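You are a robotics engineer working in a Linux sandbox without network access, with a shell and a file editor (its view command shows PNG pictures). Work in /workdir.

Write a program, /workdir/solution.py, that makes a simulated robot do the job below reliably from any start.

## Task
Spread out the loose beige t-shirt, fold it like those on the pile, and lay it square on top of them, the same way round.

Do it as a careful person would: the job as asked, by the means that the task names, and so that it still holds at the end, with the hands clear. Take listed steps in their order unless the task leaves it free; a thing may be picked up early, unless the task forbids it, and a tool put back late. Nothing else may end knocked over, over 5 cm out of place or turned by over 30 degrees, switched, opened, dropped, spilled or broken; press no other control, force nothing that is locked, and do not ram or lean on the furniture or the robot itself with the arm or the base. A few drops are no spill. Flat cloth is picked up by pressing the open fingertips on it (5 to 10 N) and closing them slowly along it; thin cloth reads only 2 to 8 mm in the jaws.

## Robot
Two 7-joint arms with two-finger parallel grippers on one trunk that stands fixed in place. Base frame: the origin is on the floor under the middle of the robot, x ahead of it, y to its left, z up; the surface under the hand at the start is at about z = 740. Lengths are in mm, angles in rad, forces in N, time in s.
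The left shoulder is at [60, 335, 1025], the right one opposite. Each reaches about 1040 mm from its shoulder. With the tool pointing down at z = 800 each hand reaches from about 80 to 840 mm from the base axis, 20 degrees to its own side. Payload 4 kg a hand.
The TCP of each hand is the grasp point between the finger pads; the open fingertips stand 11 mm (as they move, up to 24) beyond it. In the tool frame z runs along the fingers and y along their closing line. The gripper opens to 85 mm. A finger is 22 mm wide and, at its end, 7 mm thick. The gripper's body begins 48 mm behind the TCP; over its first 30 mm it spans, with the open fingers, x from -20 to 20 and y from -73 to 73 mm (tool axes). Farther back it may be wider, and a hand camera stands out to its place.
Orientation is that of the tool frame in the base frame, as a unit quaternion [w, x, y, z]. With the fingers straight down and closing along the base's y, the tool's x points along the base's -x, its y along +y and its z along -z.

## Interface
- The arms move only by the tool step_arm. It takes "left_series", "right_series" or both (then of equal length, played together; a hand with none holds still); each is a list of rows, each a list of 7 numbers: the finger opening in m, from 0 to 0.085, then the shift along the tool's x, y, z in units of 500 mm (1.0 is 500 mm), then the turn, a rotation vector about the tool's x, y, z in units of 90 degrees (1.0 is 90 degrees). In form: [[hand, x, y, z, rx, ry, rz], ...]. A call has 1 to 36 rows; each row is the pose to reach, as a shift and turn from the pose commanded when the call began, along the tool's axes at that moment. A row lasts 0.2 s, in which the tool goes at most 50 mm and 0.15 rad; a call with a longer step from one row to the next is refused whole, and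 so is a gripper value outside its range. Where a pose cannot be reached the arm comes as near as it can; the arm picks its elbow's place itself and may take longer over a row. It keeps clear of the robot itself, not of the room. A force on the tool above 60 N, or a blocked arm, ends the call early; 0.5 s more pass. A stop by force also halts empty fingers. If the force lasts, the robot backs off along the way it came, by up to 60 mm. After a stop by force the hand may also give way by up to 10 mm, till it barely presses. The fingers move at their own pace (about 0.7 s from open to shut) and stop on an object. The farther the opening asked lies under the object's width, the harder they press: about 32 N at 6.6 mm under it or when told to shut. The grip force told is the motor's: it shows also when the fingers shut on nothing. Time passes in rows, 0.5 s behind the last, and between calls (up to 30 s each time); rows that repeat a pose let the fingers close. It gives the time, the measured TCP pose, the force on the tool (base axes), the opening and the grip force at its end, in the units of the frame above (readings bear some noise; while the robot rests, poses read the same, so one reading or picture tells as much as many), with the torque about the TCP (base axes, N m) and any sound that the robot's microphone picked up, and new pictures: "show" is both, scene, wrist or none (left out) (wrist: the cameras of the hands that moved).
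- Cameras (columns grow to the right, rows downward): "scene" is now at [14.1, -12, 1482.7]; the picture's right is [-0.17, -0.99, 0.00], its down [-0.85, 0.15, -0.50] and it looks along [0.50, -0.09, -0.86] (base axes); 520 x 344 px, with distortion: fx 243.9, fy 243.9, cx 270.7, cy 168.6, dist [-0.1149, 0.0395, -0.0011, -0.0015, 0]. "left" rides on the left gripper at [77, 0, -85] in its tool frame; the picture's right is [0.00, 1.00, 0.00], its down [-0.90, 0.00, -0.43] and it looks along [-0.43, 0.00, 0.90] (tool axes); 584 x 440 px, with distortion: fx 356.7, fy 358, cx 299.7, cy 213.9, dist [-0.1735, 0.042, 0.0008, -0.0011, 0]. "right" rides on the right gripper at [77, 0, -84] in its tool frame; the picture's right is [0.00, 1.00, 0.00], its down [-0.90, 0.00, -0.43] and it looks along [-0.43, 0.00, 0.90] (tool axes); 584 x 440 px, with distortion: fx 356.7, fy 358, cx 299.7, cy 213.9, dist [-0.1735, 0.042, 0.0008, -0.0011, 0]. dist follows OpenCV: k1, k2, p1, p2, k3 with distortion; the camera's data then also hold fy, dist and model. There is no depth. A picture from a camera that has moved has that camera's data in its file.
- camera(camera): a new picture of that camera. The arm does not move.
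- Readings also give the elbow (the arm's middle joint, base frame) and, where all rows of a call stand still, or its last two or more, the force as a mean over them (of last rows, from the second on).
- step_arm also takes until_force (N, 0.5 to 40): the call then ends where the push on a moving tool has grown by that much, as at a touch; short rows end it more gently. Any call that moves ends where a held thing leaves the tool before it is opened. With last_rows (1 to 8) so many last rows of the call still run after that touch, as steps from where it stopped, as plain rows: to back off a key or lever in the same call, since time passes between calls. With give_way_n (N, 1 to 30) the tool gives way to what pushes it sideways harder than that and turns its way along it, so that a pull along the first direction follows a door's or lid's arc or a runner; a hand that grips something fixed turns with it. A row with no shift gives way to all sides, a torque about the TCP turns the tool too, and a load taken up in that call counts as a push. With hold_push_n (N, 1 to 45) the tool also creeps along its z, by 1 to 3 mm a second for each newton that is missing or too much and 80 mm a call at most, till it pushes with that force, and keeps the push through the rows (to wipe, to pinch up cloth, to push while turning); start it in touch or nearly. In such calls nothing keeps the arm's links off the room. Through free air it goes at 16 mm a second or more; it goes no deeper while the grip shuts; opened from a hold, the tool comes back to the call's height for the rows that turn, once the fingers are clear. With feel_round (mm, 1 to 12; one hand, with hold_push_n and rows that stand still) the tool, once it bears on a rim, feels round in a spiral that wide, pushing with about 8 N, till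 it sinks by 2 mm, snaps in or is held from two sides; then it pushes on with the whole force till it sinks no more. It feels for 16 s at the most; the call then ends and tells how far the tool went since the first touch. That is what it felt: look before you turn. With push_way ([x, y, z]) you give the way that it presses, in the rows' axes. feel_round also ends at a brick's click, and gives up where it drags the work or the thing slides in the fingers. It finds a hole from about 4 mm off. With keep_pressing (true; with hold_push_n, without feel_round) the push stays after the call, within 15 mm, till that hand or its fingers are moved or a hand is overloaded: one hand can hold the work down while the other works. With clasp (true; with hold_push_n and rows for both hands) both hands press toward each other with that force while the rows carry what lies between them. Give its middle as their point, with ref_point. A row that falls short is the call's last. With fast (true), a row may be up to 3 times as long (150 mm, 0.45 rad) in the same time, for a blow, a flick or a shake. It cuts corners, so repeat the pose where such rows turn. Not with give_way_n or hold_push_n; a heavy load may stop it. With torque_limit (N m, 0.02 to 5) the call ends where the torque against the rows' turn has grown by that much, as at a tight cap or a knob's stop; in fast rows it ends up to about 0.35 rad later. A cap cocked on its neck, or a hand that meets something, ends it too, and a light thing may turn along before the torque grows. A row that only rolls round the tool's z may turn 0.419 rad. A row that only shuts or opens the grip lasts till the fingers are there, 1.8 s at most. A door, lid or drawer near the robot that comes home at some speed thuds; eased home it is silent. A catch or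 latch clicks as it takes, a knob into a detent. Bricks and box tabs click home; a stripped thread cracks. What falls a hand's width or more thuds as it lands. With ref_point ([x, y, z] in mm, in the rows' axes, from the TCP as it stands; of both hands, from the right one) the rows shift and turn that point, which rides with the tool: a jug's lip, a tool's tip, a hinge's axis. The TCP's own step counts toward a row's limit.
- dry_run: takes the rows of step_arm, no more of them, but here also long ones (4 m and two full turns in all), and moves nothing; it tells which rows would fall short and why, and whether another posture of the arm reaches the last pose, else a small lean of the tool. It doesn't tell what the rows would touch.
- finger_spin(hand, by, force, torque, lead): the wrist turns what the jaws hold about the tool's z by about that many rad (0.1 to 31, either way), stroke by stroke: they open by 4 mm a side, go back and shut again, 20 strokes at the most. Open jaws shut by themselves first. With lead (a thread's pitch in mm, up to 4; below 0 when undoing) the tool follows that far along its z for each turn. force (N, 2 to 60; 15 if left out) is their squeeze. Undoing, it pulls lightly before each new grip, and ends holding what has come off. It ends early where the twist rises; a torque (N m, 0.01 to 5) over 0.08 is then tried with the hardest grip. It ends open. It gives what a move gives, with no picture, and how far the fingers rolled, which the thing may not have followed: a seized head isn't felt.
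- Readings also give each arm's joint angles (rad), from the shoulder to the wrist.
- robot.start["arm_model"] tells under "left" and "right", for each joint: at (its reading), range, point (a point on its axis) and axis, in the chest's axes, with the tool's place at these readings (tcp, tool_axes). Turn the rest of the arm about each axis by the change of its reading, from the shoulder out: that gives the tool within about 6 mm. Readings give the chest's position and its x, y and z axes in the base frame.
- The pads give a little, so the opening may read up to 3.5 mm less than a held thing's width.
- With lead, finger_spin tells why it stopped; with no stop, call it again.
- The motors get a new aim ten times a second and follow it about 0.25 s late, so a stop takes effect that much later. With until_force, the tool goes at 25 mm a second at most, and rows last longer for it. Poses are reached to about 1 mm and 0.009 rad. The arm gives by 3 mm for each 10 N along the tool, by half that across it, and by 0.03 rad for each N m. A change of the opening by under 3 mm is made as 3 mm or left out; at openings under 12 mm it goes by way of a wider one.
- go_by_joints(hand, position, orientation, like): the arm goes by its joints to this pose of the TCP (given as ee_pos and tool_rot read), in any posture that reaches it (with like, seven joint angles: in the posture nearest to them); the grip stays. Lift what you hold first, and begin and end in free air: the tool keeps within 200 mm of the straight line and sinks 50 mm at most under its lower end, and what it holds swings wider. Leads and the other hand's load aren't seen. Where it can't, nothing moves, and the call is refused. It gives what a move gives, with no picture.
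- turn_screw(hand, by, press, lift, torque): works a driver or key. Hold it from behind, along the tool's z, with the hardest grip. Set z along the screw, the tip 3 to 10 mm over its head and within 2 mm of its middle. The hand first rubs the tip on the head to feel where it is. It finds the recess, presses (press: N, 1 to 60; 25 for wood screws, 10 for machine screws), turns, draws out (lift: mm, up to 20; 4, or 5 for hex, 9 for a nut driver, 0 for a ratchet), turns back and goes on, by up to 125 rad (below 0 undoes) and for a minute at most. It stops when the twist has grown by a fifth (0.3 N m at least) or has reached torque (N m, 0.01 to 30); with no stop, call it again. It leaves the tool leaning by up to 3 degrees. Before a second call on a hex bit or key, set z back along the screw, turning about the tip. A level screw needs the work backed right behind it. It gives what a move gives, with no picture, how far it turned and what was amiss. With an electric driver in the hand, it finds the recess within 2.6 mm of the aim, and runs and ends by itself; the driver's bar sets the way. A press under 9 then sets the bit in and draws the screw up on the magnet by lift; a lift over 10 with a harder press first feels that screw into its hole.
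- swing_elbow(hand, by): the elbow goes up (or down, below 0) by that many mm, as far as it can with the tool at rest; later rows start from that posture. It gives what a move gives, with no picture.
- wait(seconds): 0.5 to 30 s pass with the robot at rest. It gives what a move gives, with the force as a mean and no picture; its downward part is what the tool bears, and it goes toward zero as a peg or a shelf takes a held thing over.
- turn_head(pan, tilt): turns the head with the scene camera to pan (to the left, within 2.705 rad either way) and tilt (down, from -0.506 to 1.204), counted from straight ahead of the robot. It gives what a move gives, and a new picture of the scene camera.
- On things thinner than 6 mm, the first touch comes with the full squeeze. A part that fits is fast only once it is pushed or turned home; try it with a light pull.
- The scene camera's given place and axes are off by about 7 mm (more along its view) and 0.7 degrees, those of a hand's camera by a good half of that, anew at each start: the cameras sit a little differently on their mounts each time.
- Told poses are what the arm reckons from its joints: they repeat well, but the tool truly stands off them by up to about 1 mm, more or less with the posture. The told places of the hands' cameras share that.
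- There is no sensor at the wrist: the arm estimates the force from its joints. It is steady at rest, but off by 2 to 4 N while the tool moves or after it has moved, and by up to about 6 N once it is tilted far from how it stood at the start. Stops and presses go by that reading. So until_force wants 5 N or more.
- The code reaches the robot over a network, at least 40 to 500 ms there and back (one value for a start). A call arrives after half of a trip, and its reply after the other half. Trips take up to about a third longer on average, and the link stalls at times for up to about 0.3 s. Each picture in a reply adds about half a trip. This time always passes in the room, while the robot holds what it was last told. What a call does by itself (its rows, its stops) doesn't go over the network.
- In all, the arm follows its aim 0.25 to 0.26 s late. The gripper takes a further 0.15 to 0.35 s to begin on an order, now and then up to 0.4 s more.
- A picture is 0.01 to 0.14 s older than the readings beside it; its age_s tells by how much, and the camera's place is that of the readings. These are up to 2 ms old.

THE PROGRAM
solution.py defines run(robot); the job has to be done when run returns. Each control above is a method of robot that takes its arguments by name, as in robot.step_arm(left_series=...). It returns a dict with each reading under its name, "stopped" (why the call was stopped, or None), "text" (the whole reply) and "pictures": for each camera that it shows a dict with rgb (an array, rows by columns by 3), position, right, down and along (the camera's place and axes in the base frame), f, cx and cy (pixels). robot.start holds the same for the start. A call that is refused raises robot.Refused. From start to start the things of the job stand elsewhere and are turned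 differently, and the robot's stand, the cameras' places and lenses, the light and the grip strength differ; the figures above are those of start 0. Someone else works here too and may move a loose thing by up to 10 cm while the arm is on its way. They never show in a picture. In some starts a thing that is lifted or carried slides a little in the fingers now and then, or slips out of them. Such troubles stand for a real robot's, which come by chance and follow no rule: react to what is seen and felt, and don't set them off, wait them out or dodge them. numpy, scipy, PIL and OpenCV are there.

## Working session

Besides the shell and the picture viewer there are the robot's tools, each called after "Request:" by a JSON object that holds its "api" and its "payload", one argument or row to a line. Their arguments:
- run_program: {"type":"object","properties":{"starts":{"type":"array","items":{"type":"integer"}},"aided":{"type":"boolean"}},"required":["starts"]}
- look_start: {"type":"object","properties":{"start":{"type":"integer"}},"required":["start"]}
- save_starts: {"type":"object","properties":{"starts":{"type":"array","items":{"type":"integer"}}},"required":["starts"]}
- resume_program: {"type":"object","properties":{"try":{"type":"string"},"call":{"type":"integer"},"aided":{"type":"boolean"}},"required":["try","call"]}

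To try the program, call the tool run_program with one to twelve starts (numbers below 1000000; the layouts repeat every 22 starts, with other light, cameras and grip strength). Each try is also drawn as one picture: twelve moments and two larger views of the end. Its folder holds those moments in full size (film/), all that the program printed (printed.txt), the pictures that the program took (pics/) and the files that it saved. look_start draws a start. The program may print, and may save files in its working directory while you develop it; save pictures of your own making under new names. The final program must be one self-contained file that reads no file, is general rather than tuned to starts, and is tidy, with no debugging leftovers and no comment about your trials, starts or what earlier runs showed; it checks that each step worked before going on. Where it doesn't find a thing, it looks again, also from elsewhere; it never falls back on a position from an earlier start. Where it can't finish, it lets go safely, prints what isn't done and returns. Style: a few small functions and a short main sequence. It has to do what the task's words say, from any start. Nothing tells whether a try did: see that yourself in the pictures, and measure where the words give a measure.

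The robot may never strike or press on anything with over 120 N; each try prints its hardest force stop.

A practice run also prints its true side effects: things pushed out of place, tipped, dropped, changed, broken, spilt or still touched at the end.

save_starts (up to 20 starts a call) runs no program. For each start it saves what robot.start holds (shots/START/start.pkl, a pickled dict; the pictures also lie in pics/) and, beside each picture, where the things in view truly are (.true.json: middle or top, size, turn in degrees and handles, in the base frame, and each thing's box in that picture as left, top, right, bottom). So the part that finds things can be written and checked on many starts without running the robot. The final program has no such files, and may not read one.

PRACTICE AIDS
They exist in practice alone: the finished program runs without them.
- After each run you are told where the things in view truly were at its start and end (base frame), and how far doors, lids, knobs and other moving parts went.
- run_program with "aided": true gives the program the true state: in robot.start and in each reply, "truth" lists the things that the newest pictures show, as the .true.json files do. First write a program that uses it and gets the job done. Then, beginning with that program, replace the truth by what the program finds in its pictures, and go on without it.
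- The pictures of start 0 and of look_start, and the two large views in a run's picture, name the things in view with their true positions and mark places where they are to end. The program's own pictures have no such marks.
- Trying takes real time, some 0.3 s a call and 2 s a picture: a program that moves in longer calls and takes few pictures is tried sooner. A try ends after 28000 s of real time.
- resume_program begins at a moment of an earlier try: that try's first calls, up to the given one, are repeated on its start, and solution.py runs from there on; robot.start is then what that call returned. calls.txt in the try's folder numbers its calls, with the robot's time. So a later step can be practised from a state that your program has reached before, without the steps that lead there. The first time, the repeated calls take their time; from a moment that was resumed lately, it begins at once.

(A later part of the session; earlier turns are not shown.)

Request:
{"api": "run_program", "payload": {
  "starts": [56,79,58,81,60,61,84,63,64,87,66,69]
}}

```text
start 56: the program ran to its end; ended at 354 s after 137 calls; force stops 0; side effects: none; picture: runs/027_start56/film.png
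truly, at the start (base frame, mm): beige t-shirt middle [475.0, 16.0, 745.0], its own corners (two of the hem, then the upper outer ends) [[498.0, 350.0, 748.0], [719.0, -95.0, 742.0], [436.0, -146.0, 752.0], [543.0, 337.0, 741.0]], the middle of its top edge [663.0, -29.0, 742.0], 54% lying open; folded beige t-shirt middle [419.0, -494.0, 769.0], turned -89.0 degrees; folded beige t-shirt middle [436.0, -489.0, 749.0], turned -91.0 degrees; blue laundry tote middle [695.0, 550.0, 782.0], turned 0.0 degrees
truly, at the end (base frame, mm): beige t-shirt middle [478.0, -21.0, 763.0], its own corners (two of the hem, then the upper outer ends) [[424.0, -206.0, 770.0], [631.0, -124.0, 763.0], [483.0, -132.0, 743.0], [466.0, 188.0, 749.0]], the middle of its top edge [639.0, 33.0, 744.0], 30% lying open; folded beige t-shirt middle [419.0, -494.0, 769.0], turned -89.0 degrees; blue laundry tote middle [695.0, 550.0, 782.0], turned 0.0 degrees; folded beige t-shirt middle [436.0, -489.0, 749.0], turned -91.0 degrees
lay_on_pile: a hand does not hold all layers; looking again
lay_on_pile: a hand does not hold all layers; looking again
Not done: the shirt lies in a shape that I cannot work from

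start 79: the program ran to its end; ended at 349 s after 125 calls; force stops 0; side effects: none; picture: runs/027_start79/film.png
truly, at the start (base frame, mm): beige t-shirt middle [508.0, -30.0, 745.0], its own corners (two of the hem, then the upper outer ends) [[510.0, 305.0, 748.0], [758.0, -125.0, 742.0], [480.0, -194.0, 752.0], [556.0, 295.0, 741.0]], the middle of its top edge [699.0, -63.0, 742.0], 54% lying open; folded beige t-shirt middle [419.0, -544.0, 769.0], turned -89.0 degrees; folded beige t-shirt middle [436.0, -539.0, 749.0], turned -91.0 degrees
truly, at the end (base frame, mm): beige t-shirt middle [410.0, -544.0, 792.0], its own corners (two of the hem, then the upper outer ends) [[541.0, -434.0, 786.0], [533.0, -597.0, 783.0], [502.0, -487.0, 796.0], [480.0, -601.0, 790.0]], the middle of its top edge [567.0, -537.0, 781.0], 28% lying open; blue laundry tote middle [695.0, 500.0, 782.0], turned 0.0 degrees; folded beige t-shirt middle [419.0, -544.0, 769.0], turned -89.0 degrees; folded beige t-shirt middle [436.0, -539.0, 749.0], turned -91.0 degrees

start 58: the program ran to its end; ended at 351 s after 130 calls; force stops 0; side effects: none; picture: runs/027_start58/film.png
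truly, at the start (base frame, mm): beige t-shirt middle [476.0, -42.0, 745.0], its own corners (two of the hem, then the upper outer ends) [[471.0, 292.0, 748.0], [728.0, -133.0, 742.0], [451.0, -207.0, 752.0], [517.0, 283.0, 741.0]], the middle of its top edge [667.0, -72.0, 742.0], 54% lying open; folded beige t-shirt middle [419.0, -544.0, 769.0], turned -89.0 degrees; folded beige t-shirt middle [436.0, -539.0, 749.0], turned -91.0 degrees
truly, at the end (base frame, mm): beige t-shirt middle [405.0, -548.0, 793.0], its own corners (two of the hem, then the upper outer ends) [[525.0, -467.0, 787.0], [520.0, -583.0, 791.0], [485.0, -474.0, 798.0], [470.0, -582.0, 789.0]], the middle of its top edge [576.0, -567.0, 781.0], 29% lying open; blue laundry tote middle [695.0, 500.0, 782.0], turned 0.0 degrees; folded beige t-shirt middle [419.0, -544.0, 769.0], turned -89.0 degrees; folded beige t-shirt middle [436.0, -539.0, 749.0], turned -91.0 degrees

start 81: the program ran to its end; ended at 330 s after 124 calls; force stops 0; side effects: none; picture: runs/027_start81/film.png
truly, at the start (base frame, mm): beige t-shirt middle [480.0, 132.0, 745.0], its own corners (two of the hem, then the upper outer ends) [[422.0, 461.0, 748.0], [744.0, 84.0, 742.0], [483.0, -35.0, 752.0], [468.0, 460.0, 741.0]], the middle of its top edge [674.0, 134.0, 742.0], 54% lying open; folded beige t-shirt middle [419.0, -394.0, 769.0], turned -89.0 degrees; folded beige t-shirt middle [436.0, -389.0, 749.0], turned -91.0 degrees
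truly, at the end (base frame, mm): beige t-shirt middle [408.0, -397.0, 792.0], its own corners (two of the hem, then the upper outer ends) [[530.0, -361.0, 781.0], [537.0, -476.0, 793.0], [473.0, -360.0, 788.0], [489.0, -463.0, 797.0]], the middle of its top edge [571.0, -385.0, 781.0], 28% lying open; folded beige t-shirt middle [419.0, -394.0, 769.0], turned -89.0 degrees; folded beige t-shirt middle [436.0, -389.0, 749.0], turned -91.0 degrees; blue laundry tote middle [695.0, 650.0, 782.0], turned 0.0 degrees

start 60: the program ran to its end; ended at 392 s after 130 calls; force stops 0; side effects: none; picture: runs/027_start60/film.png
truly, at the start (base frame, mm): beige t-shirt middle [432.0, 19.0, 745.0], its own corners (two of the hem, then the upper outer ends) [[444.0, 353.0, 748.0], [679.0, -84.0, 742.0], [398.0, -145.0, 752.0], [489.0, 342.0, 741.0]], the middle of its top edge [621.0, -20.0, 742.0], 54% lying open; folded beige t-shirt middle [419.0, -494.0, 769.0], turned -89.0 degrees; folded beige t-shirt middle [436.0, -489.0, 749.0], turned -91.0 degrees; blue laundry tote middle [695.0, 550.0, 782.0], turned 0.0 degrees
truly, at the end (base frame, mm): beige t-shirt middle [411.0, -497.0, 791.0], its own corners (two of the hem, then the upper outer ends) [[543.0, -431.0, 785.0], [527.0, -529.0, 788.0], [490.0, -434.0, 791.0], [464.0, -550.0, 792.0]], the middle of its top edge [575.0, -508.0, 781.0], 29% lying open; folded beige t-shirt middle [419.0, -494.0, 769.0], turned -89.0 degrees; blue laundry tote middle [695.0, 550.0, 782.0], turned 0.0 degrees; folded beige t-shirt middle [436.0, -489.0, 749.0], turned -91.0 degrees

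start 61: the program ran to its end; ended at 366 s after 142 calls; force stops 0; side effects: none; picture: runs/027_start61/film.png
truly, at the start (base frame, mm): beige t-shirt middle [500.0, 26.0, 745.0], its own corners (two of the hem, then the upper outer ends) [[517.0, 360.0, 748.0], [746.0, -80.0, 742.0], [465.0, -137.0, 752.0], [562.0, 348.0, 741.0]], the middle of its top edge [689.0, -16.0, 742.0], 54% lying open; folded beige t-shirt middle [419.0, -494.0, 769.0], turned -89.0 degrees; folded beige t-shirt middle [436.0, -489.0, 749.0], turned -91.0 degrees
truly, at the end (base frame, mm): beige t-shirt middle [405.0, -498.0, 792.0], its own corners (two of the hem, then the upper outer ends) [[533.0, -433.0, 787.0], [529.0, -544.0, 791.0], [488.0, -429.0, 802.0], [481.0, -538.0, 789.0]], the middle of its top edge [561.0, -513.0, 781.0], 27% lying open; folded beige t-shirt middle [419.0, -494.0, 769.0], turned -89.0 degrees; blue laundry tote middle [695.0, 550.0, 782.0], turned 0.0 degrees; folded beige t-shirt middle [436.0, -489.0, 749.0], turned -91.0 degrees

start 84: the program ran to its end; ended at 367 s after 131 calls; force stops 0; side effects: none; picture: runs/027_start84/film.png
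truly, at the start (base frame, mm): beige t-shirt middle [490.0, -95.0, 745.0], its own corners (two of the hem, then the upper outer ends) [[515.0, 238.0, 748.0], [733.0, -208.0, 742.0], [450.0, -258.0, 752.0], [560.0, 225.0, 741.0]], the middle of its top edge [678.0, -142.0, 742.0], 54% lying open; folded beige t-shirt middle [469.0, -594.0, 769.0], turned -89.0 degrees; folded beige t-shirt middle [486.0, -589.0, 749.0], turned -91.0 degrees
truly, at the end (base frame, mm): beige t-shirt middle [459.0, -598.0, 791.0], its own corners (two of the hem, then the upper outer ends) [[587.0, -531.0, 789.0], [583.0, -659.0, 790.0], [544.0, -533.0, 794.0], [527.0, -653.0, 788.0]], the middle of its top edge [624.0, -592.0, 781.0], 28% lying open; folded beige t-shirt middle [469.0, -594.0, 769.0], turned -89.0 degrees; folded beige t-shirt middle [486.0, -589.0, 749.0], turned -91.0 degrees; blue laundry tote middle [745.0, 450.0, 782.0], turned 0.0 degrees

start 63: the program ran to its end; ended at 315 s after 124 calls; force stops 0; side effects: none; picture: runs/027_start63/film.png
truly, at the start (base frame, mm): beige t-shirt middle [446.0, 62.0, 745.0], its own corners (two of the hem, then the upper outer ends) [[457.0, 396.0, 748.0], [693.0, -40.0, 742.0], [413.0, -102.0, 752.0], [502.0, 385.0, 741.0]], the middle of its top edge [635.0, 23.0, 742.0], 54% lying open; folded beige t-shirt middle [419.0, -494.0, 769.0], turned -89.0 degrees; folded beige t-shirt middle [436.0, -489.0, 749.0], turned -91.0 degrees; blue laundry tote middle [695.0, 550.0, 782.0], turned 0.0 degrees
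truly, at the end (base frame, mm): beige t-shirt middle [407.0, -499.0, 792.0], its own corners (two of the hem, then the upper outer ends) [[535.0, -427.0, 786.0], [536.0, -555.0, 785.0], [490.0, -448.0, 795.0], [480.0, -528.0, 797.0]], the middle of its top edge [567.0, -511.0, 781.0], 28% lying open; folded beige t-shirt middle [419.0, -494.0, 769.0], turned -89.0 degrees; blue laundry tote middle [695.0, 550.0, 782.0], turned 0.0 degrees; folded beige t-shirt middle [436.0, -489.0, 749.0], turned -91.0 degrees

start 64: the program ran to its end; ended at 348 s after 124 calls; force stops 0; side effects: none; picture: runs/027_start64/film.png
truly, at the start (base frame, mm): beige t-shirt middle [491.0, -41.0, 745.0], its own corners (two of the hem, then the upper outer ends) [[486.0, 293.0, 748.0], [743.0, -131.0, 742.0], [466.0, -206.0, 752.0], [532.0, 284.0, 741.0]], the middle of its top edge [682.0, -70.0, 742.0], 54% lying open; folded beige t-shirt middle [419.0, -544.0, 769.0], turned -89.0 degrees; folded beige t-shirt middle [436.0, -539.0, 749.0], turned -91.0 degrees
truly, at the end (base frame, mm): beige t-shirt middle [411.0, -549.0, 791.0], its own corners (two of the hem, then the upper outer ends) [[535.0, -477.0, 786.0], [534.0, -577.0, 797.0], [500.0, -475.0, 792.0], [480.0, -607.0, 789.0]], the middle of its top edge [568.0, -552.0, 781.0], 27% lying open; blue laundry tote middle [695.0, 500.0, 782.0], turned 0.0 degrees; folded beige t-shirt middle [419.0, -544.0, 769.0], turned -89.0 degrees; folded beige t-shirt middle [436.0, -539.0, 749.0], turned -91.0 degrees

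start 87: the program ran to its end; ended at 382 s after 140 calls; force stops 0; side effects: none; picture: runs/027_start87/film.png
truly, at the start (base frame, mm): beige t-shirt middle [448.0, 28.0, 745.0], its own corners (two of the hem, then the upper outer ends) [[490.0, 359.0, 748.0], [685.0, -97.0, 742.0], [400.0, -133.0, 752.0], [534.0, 344.0, 741.0]], the middle of its top edge [633.0, -29.0, 742.0], 54% lying open; folded beige t-shirt middle [419.0, -494.0, 769.0], turned -89.0 degrees; folded beige t-shirt middle [436.0, -489.0, 749.0], turned -91.0 degrees
truly, at the end (base frame, mm): beige t-shirt middle [415.0, -494.0, 794.0], its own corners (two of the hem, then the upper outer ends) [[511.0, -380.0, 781.0], [520.0, -579.0, 796.0], [505.0, -425.0, 799.0], [471.0, -533.0, 793.0]], the middle of its top edge [570.0, -475.0, 781.0], 29% lying open; folded beige t-shirt middle [419.0, -494.0, 769.0], turned -89.0 degrees; blue laundry tote middle [695.0, 550.0, 782.0], turned 0.0 degrees; folded beige t-shirt middle [436.0, -489.0, 749.0], turned -91.0 degrees
lay_on_pile: a hand does not hold all layers; looking again

start 66: the program ran to its end; ended at 376 s after 131 calls; force stops 0; side effects: none; picture: runs/027_start66/film.png
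truly, at the start (base frame, mm): beige t-shirt middle [467.0, -50.0, 745.0], its own corners (two of the hem, then the upper outer ends) [[486.0, 284.0, 748.0], [712.0, -158.0, 742.0], [431.0, -213.0, 752.0], [531.0, 272.0, 741.0]], the middle of its top edge [656.0, -93.0, 742.0], 54% lying open; folded beige t-shirt middle [469.0, -594.0, 769.0], turned -89.0 degrees; folded beige t-shirt middle [486.0, -589.0, 749.0], turned -91.0 degrees
truly, at the end (base frame, mm): beige t-shirt middle [454.0, -599.0, 791.0], its own corners (two of the hem, then the upper outer ends) [[576.0, -529.0, 789.0], [584.0, -647.0, 792.0], [541.0, -539.0, 792.0], [512.0, -664.0, 788.0]], the middle of its top edge [621.0, -623.0, 781.0], 28% lying open; folded beige t-shirt middle [469.0, -594.0, 769.0], turned -89.0 degrees; folded beige t-shirt middle [486.0, -589.0, 749.0], turned -91.0 degrees; blue laundry tote middle [745.0, 450.0, 782.0], turned 0.0 degrees

start 69: the program ran to its end; ended at 707 s after 241 calls; force stops 1, the hardest at 60 N; side effects: none; picture: runs/027_start69/film.png
truly, at the start (base frame, mm): beige t-shirt middle [502.0, 20.0, 745.0], its own corners (two of the hem, then the upper outer ends) [[522.0, 354.0, 748.0], [747.0, -88.0, 742.0], [465.0, -143.0, 752.0], [567.0, 342.0, 741.0]], the middle of its top edge [691.0, -23.0, 742.0], 54% lying open; folded beige t-shirt middle [469.0, -494.0, 769.0], turned -89.0 degrees; folded beige t-shirt middle [486.0, -489.0, 749.0], turned -91.0 degrees
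truly, at the end (base frame, mm): beige t-shirt middle [500.0, 52.0, 757.0], its own corners (two of the hem, then the upper outer ends) [[292.0, 142.0, 742.0], [244.0, 4.0, 741.0], [600.0, -154.0, 741.0], [508.0, 27.0, 741.0]], the middle of its top edge [690.0, 12.0, 745.0], 38% lying open; folded beige t-shirt middle [469.0, -494.0, 769.0], turned -89.0 degrees; folded beige t-shirt middle [486.0, -489.0, 749.0], turned -91.0 degrees; blue laundry tote middle [745.0, 550.0, 782.0], turned 0.0 degrees
lay_on_pile: a hand does not hold all layers; looking again
lay_on_pile: a hand does not hold all layers; looking again
lay_on_pile: a hand does not hold all layers; looking again
lay_on_pile: a hand does not hold all layers; looking again
lay_on_pile: a hand does not hold all layers; looking again
lay_on_pile: a hand does not hold all layers; looking again
lay_on_pile: a hand does not hold all layers; looking again
lay_on_pile: a hand does not hold all layers; looking again
slide: stopped in row 9 (left hand): the force on the tool passed its limit at 60 N (the readings are from after the stop); the commanded pose is now the measured one; looking again
Not done: the shirt is still on the table (heaped)
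```

```bash
cd /workdir && ls && wc -l p1.py p2.py dbg.py && cat p2.py
```

```text
base.py
base2.py
cal.pkl
chk.py
dbg.py
e1.py
e10.py
e11.py
e12.py
e13.py
e2.py
e3.py
e4.py
e5.py
e6.py
e7.py
e8.py
e9.py
ed.py
lay.py
lib.py
mock.py
mont.py
multi.py
p1.py
p2.py
pics
ref.npy
runs
sheet.py
shots
solution.py
st.sh
start0
tg.py
tgp.py
top.py
tops.py
v1.py
v10.py
v11.py
v12.py
v13.py
v14.py
v15.py
v16.py
v2.py
v3.py
v4.py
v5.py
v6.py
v7.py
v8.py
v9.py
vis.py
x0.py
x1.py
x2.py
  269 p1.py
  459 p2.py
   38 dbg.py
  766 total


# ---------------------------------------------------------------- the arms

UP = np.array([0, 0, 1.0])
HAND_LENGTH, WRIST_NEAREST, WRIST_FARTHEST = 310, 265, 708
ELBOW_UP = [0, 0.6, 0, 1.4, 0, 1.1, 0]


def swing(lean, toward):
    """The turn that swings hanging fingertips toward a heading."""
    return Rotation.from_rotvec(np.radians(lean) * np.r_[heading(toward - 90), 0])


def tool(yaw=180, lean=0, toward=0):
    """Fingers down with the camera facing yaw - 180, their tips then swung toward a heading."""
    return swing(lean, toward) * Rotation.from_euler('z', yaw, degrees=True) * Rotation.from_quat([0, 1, 0, 0])


def shoulder(hand):
    return np.array([60, 335 * SIDE[hand], 1025.0])


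def within_reach(hand, place, attitude):
    """The attitude, tilted as little as is needed to bring the wrist within the arm's reach."""
    way, fingers = place - shoulder(hand), attitude.apply(UP)
    length = np.linalg.norm(way)
    angle = np.arccos(np.clip(fingers @ way / length, -1, 1))
    cosines = (length ** 2 + HAND_LENGTH ** 2 - np.square([WRIST_NEAREST, WRIST_FARTHEST])) / (2 * HAND_LENGTH * length)
    axis = np.cross(fingers, way)
    excess = angle - np.clip(angle, *np.arccos(np.clip(cosines, -1, 1)))
    return Rotation.from_rotvec(excess * axis / np.linalg.norm(axis)) * attitude


def level(hand, spot, yaw, lean=0):
    """An attitude that reaches the spot with both fingertips equally low, leaning about as asked."""
    for angle in sorted(range(-60, 61, 2), key=lambda a: abs(a - lean)):
        attitude = tool(yaw, angle, yaw - 180)
        wrists = np.array([[*spot, TABLE + 30], [*spot, TABLE + 70]]) - HAND_LENGTH * attitude.apply(UP)
        reach = np.linalg.norm(wrists - shoulder(hand), axis=1)
        if WRIST_NEAREST + 5 < reach.min() and reach.max() < WRIST_FARTHEST - 8:
            return attitude
    return tool(yaw, lean, yaw - 180)


def rows_between(start, goal, step):
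    """Poses for the hands, one row apart, along straight lines."""
    def apart(a, b):
        return max(max(np.linalg.norm(a[h][0] - b[h][0]) / step, (a[h][1].inv() * b[h][1]).magnitude() / 0.135)
                   for h in a)

    def pose(hand, share):
        (p0, q0), (p1, q1) = start[hand], goal[hand]
        place = p0 + share * (p1 - p0)
        return place, within_reach(hand, place, q0 * Rotation.from_rotvec(share * (q0.inv() * q1).as_rotvec()))

    rows, share, stride = [{h: pose(h, 0) for h in start}], 0, 1 / np.ceil(max(1, apart(start, goal)))
    while share < 1 - 1e-9:
        for more in min(stride, 1 - share) * 0.7 ** np.arange(20):
            row = {h: pose(h, share + more) for h in start}
            if apart(rows[-1], row) <= 1.03:
                break
        rows.append(row)
        share += more
    return rows[1:]


class Arms:
    """Moves of one or both hands; a pose is (place of the TCP, attitude)."""

    def __init__(self, robot):
        self.robot, self.state = robot, robot.start
        self.gap = {h: float(np.clip(robot.start[h + '_finger_gap'], 0, 85)) for h in HANDS}

    def pose(self, hand):
        return np.array(self.state[hand + '_ee_pos'], float), Rotation.from_quat(np.roll(self.state[hand + '_tool_rot'], -1))

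    def call(self, series, **options):
        self.state = self.robot.step_arm(**{h + '_series': rows for h, rows in series.items()}, **options)
        if self.state['stopped']:
            raise Trouble(self.state['stopped'])

    def row(self, hand, place, attitude):
        p0, q0 = self.pose(hand)
        shift, spin = q0.inv().apply(place - p0) / 500, (q0.inv() * attitude).as_rotvec() / (np.pi / 2)
        return [self.gap[hand] / 1000, *shift.tolist(), *spin.tolist()]

    def follow(self, paths, step=45, gap=None, rest=0, show='none', **options):
        """Lead the hands together through their lists of poses."""
        if gap is not None:
            self.gap.update(dict.fromkeys(paths, gap))
        stations = [{h: self.pose(h) for h in paths}]
        stations += [{h: (np.array(p, float), q) for h, (p, q) in zip(paths, poses)} for poses in zip(*paths.values())]
        rows = [row for a, b in zip(stations, stations[1:]) for row in rows_between(a, b, step)]
        rows += rows[-1:] * rest
        while rows:
            turned = [max((self.pose(h)[1].inv() * row[h][1]).magnitude() for h in paths) for row in rows[:36]]
            count = next((i for i, angle in enumerate(turned) if i and angle > 2.8), len(turned))
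            now, rows = rows[:count], rows[count:]
            self.call({h: [self.row(h, *row[h]) for row in now] for h in paths}, show='none' if rows else show, **options)
            if any(np.linalg.norm((self.pose(h)[0] - now[-1][h][0])[:2]) > 25 for h in paths):
                raise Trouble('a hand fell short of its goal')

    def go(self, poses, **options):
        self.follow({h: [pose] for h, pose in poses.items()}, **options)

    def shift(self, shifts, **options):
        """Lead the hands through lists of shifts from where they are."""
        self.follow({h: [(self.pose(h)[0] + s, self.pose(h)[1]) for s in path] for h, path in shifts.items()}, **options)

    def grip(self, hands, gap, rows=1, **options):
        self.gap.update(dict.fromkeys(hands, gap))
        self.call({h: [[gap / 1000, 0, 0, 0, 0, 0, 0]] * rows for h in hands}, show='none', **options)

    def hover(self, spots, gap, height=TABLE + 75, **options):
        """Bring the fingertips over spots, each given as (x and y, attitude)."""
        self.go({h: ([*(p - q.apply(8 * UP)[:2]), height], q) for h, (p, q) in spots.items()}, gap=gap, **options)

    def press(self, spots, gap, force):
        """Set the open fingertips on the cloth; returns the options that keep up the push."""
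        dip = max(abs(q.apply([0, 0.4 * gap, 0])[2]) for _, q in spots.values())
        self.hover(spots, gap, TABLE + 31 + dip + 3 * (force < 5), step=15, rest=2)
        way = np.sum([self.pose(h)[1].inv().apply(-UP) for h in spots], 0)
        offset = np.mean([self.state[h + '_force'][2] for h in spots])
        push = {'hold_push_n': float(np.clip(force + offset, 1, 14)), 'push_way': (way / np.linalg.norm(way)).tolist()}
        self.grip(spots, gap, rows=3 + (force >= 5), **push)
        return push

    def pinch(self, spots, gap, inward, force=7, enough=3):
        """Pinch up the cloth; a hand that gets too little of it tries again farther toward inward."""
        for least in (enough, enough, 1.5):
            self.grip(spots, 0, **self.press(spots, gap, force))
            missed = [h for h in spots if self.state[h + '_finger_gap'] < least]
            if not missed:
                return
            self.release(missed, gap, 45)
            spots = {h: (p + 10 * (inward - p) / np.linalg.norm(inward - p), q) for h, (p, q) in spots.items() if h in missed}
            force = min(force + 2, 10)
            self.hover(spots, gap)
        raise Trouble('the fingers got no cloth')

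    def release(self, hands, gap, rise=90):
        self.grip(hands, gap)
        self.shift({h: [rise * UP] for h in hands})

    def parked(self, hand):
        return np.array([560, 480 * SIDE[hand], 1120.0]), tool()

    def unfurl(self, hands):
        """Bring the arms, from whatever posture, out of the head's view with their elbows up."""
        for hand in sorted(hands, key=lambda h: -SIDE[h] * self.pose(h)[0][1]):
            place, attitude = self.parked(hand)
            self.state = self.robot.go_by_joints(hand=hand, position=place.tolist(), like=ELBOW_UP,
                                                 orientation=np.roll(attitude.as_quat(), 1).tolist())

    def park(self):
        """Take the hands up and out of the head's view, the nearer one first."""
        for hand in sorted(HANDS, key=lambda h: self.pose(h)[0][0]):
            place, attitude = self.pose(hand)
            if np.linalg.norm(place - self.parked(hand)[0]) > 20:
                above = np.r_[place[:2], max(place[2], TABLE + 180)]
                for rising in (attitude, tool()):
                    with suppress(Trouble):
                        self.follow({hand: [(above, rising), self.parked(hand)]})
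                        break
                self.unfurl([hand])

    def let_go(self):
        """Set down whatever cloth is held and take the hands away."""
        shut = [h for h in HANDS if self.gap[h] == 0]
        holding = [h for h in shut if self.state[h + '_finger_gap'] > 1]
        if holding:
            self.shift({h: [min(0, TABLE + 85 - self.pose(h)[0][2]) * UP] for h in holding})
        if shut:
            self.release(shut, 40, 60)
        self.park()


# ---------------------------------------------------------------- the workplace

class Bench:
    """What the cameras tell about the table, the pile and the loose shirt."""

    HEAD_POSES = ((0, 1.0), (-0.3, 1.0), (0.3, 1.0), (0, 0.8))

    def __init__(self, robot, arms):
        self.robot, self.arms = robot, arms
        self.errors = {name: np.zeros(6) for name in ('scene',) + HANDS}
        self.free = np.ones(GRID.shape[:2], bool)

    def picture(self, camera):
        """The camera's picture in the latest reply."""
        picture = self.arms.state['pictures'][camera]
        placed = {k: np.array(picture[k], float) for k in ('position',) + AXES}
        return remounted(dict(picture, camera=camera, **placed), self.errors[camera])

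    def cloth_patches(self, least):
        """Look with the head, from other angles if need be, till so many pieces of cloth show."""
        self.arms.park()
        for pan, tilt in self.HEAD_POSES:
            self.arms.state = self.robot.turn_head(pan=pan, tilt=tilt)
            self.scene = self.picture('scene')
            rgb, self.seen = top_view(self.scene, CLOTH)
            patches = patches_in(cloth_in(rgb, self.seen) & self.free)
            if len(patches) >= least:
                self.patch = patches[0]
                return patches
        raise Trouble('the shirts are not to be seen')

    def disturbed(self):
        """Whether the shirt's edges, where the arms leave them in view, have shifted since the last full look."""
        now, before = (np.dstack(np.gradient(ndimage.gaussian_filter(c.astype(np.float32), 2)))
                       for c in (cloth_in(*top_view(self.picture('scene'), CLOTH)), self.patch))
        match = cv2.matchTemplate(np.pad(now, ((60, 60), (60, 60), (0, 0))), before, cv2.TM_CCORR)
        return match[60, 60] < 0.8 * match.max()

    def hangs_level(self, drop):
        """Whether the latest scene picture shows the cloth in the two hands ending equally far below both."""
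        places = [self.arms.pose(h)[0] - [0, 25 * SIDE[h], drop] for h in HANDS]
        cloth = cloth_in(*top_view(self.picture('scene'), places[0][2]))
        ends = [np.min(GRID[cloth & (np.abs(GRID - p[:2]) < [200, 4]).all(-1), 0] - p[0], initial=200) for p in places]
        return max(ends) < 100 and np.ptp(ends) < 32

    def survey(self):
        """True up the cameras on the loose shirt, then find the table's far edge and the pile."""
        for _ in range(3):
            place = GRID[self.cloth_patches(2)[0]].mean(0)
            pictures = []
            for ahead, twist in ((130, 0), (0, 90), (-40, 0)):
                self.arms.go({h: ([*(place + [ahead, 40 + 190 * SIDE[h]]), TABLE + 340], tool(180 + twist * SIDE[h]))
                              for h in HANDS}, gap=0, show='wrist')
                pictures += [self.picture(h) for h in HANDS]
            self.arms.park()
            self.arms.state['pictures'] = self.robot.camera(camera='scene')['pictures']
            if not self.disturbed():
                break
        else:
            raise Trouble('the shirt does not lie still')
        self.errors = mounting_errors(self.scene, pictures, place)
        loose, pile = (GRID[p].mean(0) for p in self.cloth_patches(2)[:2])
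        self.far_edge = far_edge_of_table(self.scene, loose)
        picture = self.from_above(pile, TABLE + 30)
        self.top = height_of_top(self.scene, picture, pile)
        self.measure_pile(picture, pile)

    def from_above(self, place, z):
        self.arms.go({'right': ([*(place - [62, 0]), z + 500], tool(180, 15))}, gap=0, show='wrist')
        return self.picture('right')

    def measure_pile(self, picture, place):
        self.pile = Shirt(outline_near(picture, place, self.top - 6), 'folded')
        if self.pile.misfit > 12:
            raise Trouble('the pile is not to be made out')
        self.free = (np.abs((GRID - self.pile.middle()) @ turn(self.pile.angle) - [15, -25]) > self.pile.size() / 2 + 40).any(-1)

    def shirt(self):
        """The loose shirt, in the shape that fits its outline best."""
        outline = outline_of(self.cloth_patches(1)[0], self.seen & self.free)
        return min((Shirt(outline, shape) for shape in SHAPES), key=lambda s: s.misfit + 3 * len(s.creases))

    def approach(self, spots, gap):
        """Hover over the spots, and make sure that nothing has been moved meanwhile."""
        self.arms.hover(spots, gap, show='scene')
        if self.disturbed():
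            raise Trouble('the cloth has been moved')


# ---------------------------------------------------------------- the steps

def working_place(bench, shirt):
    """Where the neck should lie for the shirt to be spread out between the pile and the table's edges."""
    return np.array([bench.far_edge - (82 if 'hem' in shirt.creases else 45), bench.pile.middle()[1] + 495])


def slide(arms, bench, shirt):
    """Draw the shirt by its shoulders to the working place, square to the table."""
    own = {'left': (-55, 185), 'right': (-50, -150)}
    spots = {h: (shirt.at(*own[h]), tool(180, 35)) for h in HANDS}
    goal = working_place(bench, shirt)
    goal[0] += np.clip(goal[0] - shirt.neck[0], 0, 8 if 'hem' in shirt.creases else 16)
    bench.approach(spots, 40)
    push = arms.press(spots, 40, 6)
    arms.shift({h: [[*(goal + own[h] - spots[h][0]), 0]] for h in HANDS}, step=20, **push)
    arms.shift({h: [70 * UP] for h in HANDS})


def turn_out_sleeve(arms, bench, shirt):
    """Take the sleeve that lies on the shirt by its cuff and lay it out to the side."""
    angle, cuff = shirt.angle, shirt.turned_over('sleeve', -162, -333)
    spots = {'right': (cuff, tool(angle + 166))}
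    bench.approach(spots, 40)
    arms.pinch(spots, 40, shirt.turned_over('sleeve', -130, -230), force=4)
    end = np.r_[shirt.at(-141, -368), TABLE + 32]
    crest = (arms.pose('right')[0] + end) / 2 + 105 * UP
    arms.follow({'right': [(crest, tool(angle + 198, 15, 30)), (end, tool(angle + 231, 30, 30))]}, step=30)
    arms.grip(['right'], 40)
    arms.shift({'right': [[31, -25, 0], [31, -25, 70]]}, step=15)


def free_left_corner(arms, bench, shirt, yaw):
    """Draw the turned-up hem back till its left corner is off the sleeve, and take that corner."""
    way = turn(yaw) @ [-125, 65]
    arms.shift({'left': [[*(0.15 * way), 20], [*way, 20]], 'right': [[*(0.15 * way), 40], [*way, 90]]}, step=20)
    arms.release(['left'], 40, 70)
    expected = shirt.turned_over('hem', HEM, HALF_WIDTH) + way + turn(yaw) @ [-20, -30]
    arms.hover({'left': (expected, tool(270 + yaw))}, 0, TABLE + 200, show='wrist')
    outline = outline_near(bench.picture('left'), expected, CLOTH)
    outline = outline[np.linalg.norm(outline - expected, axis=1) < 70]
    if not len(outline):
        raise Trouble('the corner of the hem is not to be seen')
    corner = outline[np.argmax(outline @ heading(yaw + 68))] + turn(yaw) @ [-14, -13]
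    spots = {'left': (corner, level('left', corner, 270 + yaw))}
    arms.hover(spots, 50)
    arms.pinch(spots, 50, corner + turn(yaw) @ [-100, -100])


def turn_down_hem(arms, bench, shirt):
    """Take both corners of the hem that lies up over the chest and lay it down toward the robot."""
    angle = shirt.angle
    yaw = angle + 2 * (shirt.creases['hem'][0] - 180)
    left, right = shirt.at(-328, 268), shirt.turned_over('hem', HEM + 22, -220)
    left += (shirt.edge(left, yaw + 90) - 10) * heading(yaw + 90)
    right += turn(yaw) @ [shirt.edge(right, yaw) - 18, 28 - shirt.edge(right - 10 * heading(yaw), yaw - 90)]
    spots = {'left': (left, tool(270 + yaw)), 'right': (right, level('right', right, 180 + yaw, 30))}
    bench.approach(spots, 40)
    arms.pinch(spots, 40, shirt.at(-250, 50), enough=2.2)
    free_left_corner(arms, bench, shirt, yaw)
    paths = {}
    for hand, crest, height, yaws in (('left', (-410, 245), 235, (270 + yaw, 270 + angle)),
                                      ('right', (-305, -204), 345, (180 + yaw, 90 + angle))):
        start, attitude = arms.pose(hand)
        crest = np.r_[shirt.at(*crest), TABLE + height]
        end = np.r_[np.maximum(shirt.at(HEM + 15, 226 * SIDE[hand]), [172, -np.inf]), TABLE + 62]
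        paths[hand] = [(start + 0.3 * (crest - start), attitude), (crest, tool(np.mean(yaws))), (end, tool(yaws[1]))]
    arms.follow(paths, step=38)
    arms.release(HANDS, 50, 80)
    arms.go({h: ([450, 400 * SIDE[h], 1050], tool(180 + 30 * SIDE[h])) for h in HANDS})


def fold_side(arms, bench, shirt):
    """Lift a side by its fold line till it hangs free, and lay it back under the body."""
    line, taper = bench.pile.size()[1] / 2 - 18, 0
    if shirt.shape == 'flat':
        far = 'left' if shirt.neck[1] < 0 else 'right'
        beyond = max(25, abs(shirt.neck[1]))
    else:
        far, done = ('right', 'left') if 'left' in shirt.creases else ('left', 'right')
        line, taper, beyond = np.clip(2 * line + 4 - shirt.creases[done][1], line - 12, line + 12), 6, 25
    side, near = SIDE[far], HANDS[far == 'left']
    ends = {far: (-45, line), near: (max(HEM + 60, 45 - shirt.creases['end'][1]), line - taper)}
    spots = {h: (shirt.at(x, side * y), 180 + shirt.angle, 35 * (h == far)) for h, (x, y) in ends.items()}
    spots = {h: (p, level(h, p, yaw, lean)) for h, (p, yaw, lean) in spots.items()}
    arms.hover({near: spots[near]}, 50, TABLE + 160)
    bench.approach(spots, 50)
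    arms.pinch(spots, 50, shirt.at(-330, side * line))
    paths = {}
    for hand, lift, taut in ((far, 230, 5), (near, 135, -7)):
        stations = ((0, -0.15 * lift, 0.25 * lift), (0, -lift, lift), (0, -lift, 0.85 * lift),
                    (taut, 0, 10), (taut, beyond, 6))
        paths[hand] = [[*(turn(shirt.angle) @ [x, side * y]), z] for x, y, z in stations]
    arms.shift(paths, step=32)
    arms.release(HANDS, 25)


def fold_in_half(arms, bench, shirt):
    """Lift the strip across its middle and draw it back over its lower half, the ends staying on the table."""
    length, width = bench.pile.size()
    line = PEAK - length - 18
    edges = {h: shirt.creases[h][1] + shirt.edge(shirt.at(line, SIDE[h] * shirt.creases[h][1]), shirt.angle + 90 * SIDE[h])
             for h in HANDS}
    spots = {h: (shirt.at(line, SIDE[h] * (edges[h] - 27)), tool(shirt.angle + 180 + 90 * SIDE[h])) for h in HANDS}
    bench.approach(spots, 50)
    arms.pinch(spots, 50, shirt.at(line, 0))
    wider = np.clip((width - 8 - sum(edges.values())) / 2, 0, 14)
    stations = ((30, 55), (250, 240), (240, 205), (30, 160), (-105, 100), (-195, 10))
    arms.shift({h: [[*(turn(shirt.angle) @ [x, SIDE[h] * wider]), z] for x, z in stations] for h in HANDS}, step=35)
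    arms.release(HANDS, 30)


def lay_on_pile(arms, bench, shirt):
    """Scoop the folded shirt up by both side edges, hem included, and lay it on the pile from its near edge on."""
    bench.measure_pile(bench.from_above(bench.pile.middle(), bench.top), bench.pile.middle())
    place, pile, top = shirt.middle(), bench.pile, bench.top
    shirt = Shirt(outline_near(bench.from_above(place, TABLE + 20), place, TABLE + 12), 'folded')
    near, _, right, left = shirt.bounds()
    hang = np.clip(near - HEM - 85, -near - 105, -near - 70)
    spots = {}
    for hand, y in (('left', left), ('right', right)):
        spot, outward = shirt.at(near + hang, y), shirt.angle + 90 * SIDE[hand]
        spots[hand] = (spot + (shirt.edge(spot, outward) - 10) * heading(outward), tool(180 + shirt.angle, 25, outward + 180))
    bench.approach(spots, 60)
    arms.pinch(spots, 60, shirt.at(near + hang - 100, 0))
    own = {h: (arms.pose(h)[0][:2] - shirt.middle()) @ turn(shirt.angle) + [0, 2 * SIDE[h]] for h in HANDS}

    def carry(over, stations, **options):
        """A station is: how far short of its place over that shirt a hand is, how high, and how far it tips the collar up."""
        arms.follow({h: [([*(over.middle() + turn(over.angle) @ (own[h] - [back, 0])), z],
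                          swing(tip, over.angle) * tool(180 + over.angle, 25, over.angle - 90 * SIDE[h]))
                         for back, z, tip in stations] for h in HANDS}, step=28, **options)

    lift = [(15, TABLE + 70, 10), (0.6 * hang, TABLE + 20 + 0.85 * hang, 30), (0.7 * hang, top + 100 + hang, 38)]
    carry(shirt, lift, show='scene')
    if not bench.hangs_level(hang):
        carry(shirt, [lift[1], (15, TABLE + 100, 38), (5, TABLE + 45, 38)])
        raise Trouble('a hand does not hold all layers')
    carry(pile, [(hang - 12, top + 100 + hang, 38), (hang - 12, top + 22 + hang, 38),
                 (0.5 * hang + 8, top + 22 + 0.7 * hang, 38), (26, top + 97, 38), (13, top + 47, 38)])
    arms.grip(HANDS, 30)
    arms.shift({h: [arms.pose(h)[1].apply(-50 * UP) + 20 * UP] for h in HANDS})


def check_pile(arms, bench):
    """Look from above whether the shirt lies within the edges of the pile."""
    arms.park()
    pile = bench.pile
    outline = outline_near(bench.from_above(pile.middle(), bench.top + 20), pile.middle(), bench.top + 20)
    overhang = (np.abs((outline - pile.middle()) @ turn(pile.angle)) - pile.size() / 2).max()
    if overhang > 28:
        raise Trouble(f'the shirt is on the pile, but stands out by {overhang:.0f} mm')


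def next_step(bench, shirt):
    if shirt.misfit > 25:
        raise Trouble('the shirt lies in a shape that I cannot work from')
    if shirt.shape in ('heaped', 'hem up', 'sleeve in', 'flat'):
        off = np.r_[shirt.neck - working_place(bench, shirt), shirt.angle]
        if (np.abs(off) > np.array([22, 35, 5]) * (2 if shirt.shape == 'hem up' else 1)).any():
            return slide
    return {'heaped': turn_out_sleeve, 'sleeve in': turn_out_sleeve, 'hem up': turn_down_hem, 'flat': fold_side,
            'left folded': fold_side, 'right folded': fold_side, 'strip': fold_in_half, 'folded': lay_on_pile}[shirt.shape]


def fold_and_pile(arms, bench):
    """Look at the shirt and do what its shape calls for, till it is on the pile."""
    for _ in range(16):
        shirt = bench.shirt()
        step = next_step(bench, shirt)
        try:
            step(arms, bench, shirt)
            if step is lay_on_pile:
                return
        except Trouble as trouble:
            print(f'{step.__name__}: {trouble}; looking again')
            arms.let_go()
    raise Trouble(f'the shirt is still on the table ({shirt.shape})')


def run(robot):
    arms = Arms(robot)
    bench = Bench(robot, arms)
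    try:
        arms.unfurl(HANDS)
        bench.survey()
        fold_and_pile(arms, bench)
        check_pile(arms, bench)
    except (Trouble, robot.Refused) as trouble:
        print(f'Not done: {trouble}')
    with suppress(Trouble, robot.Refused):
        arms.let_go()
```

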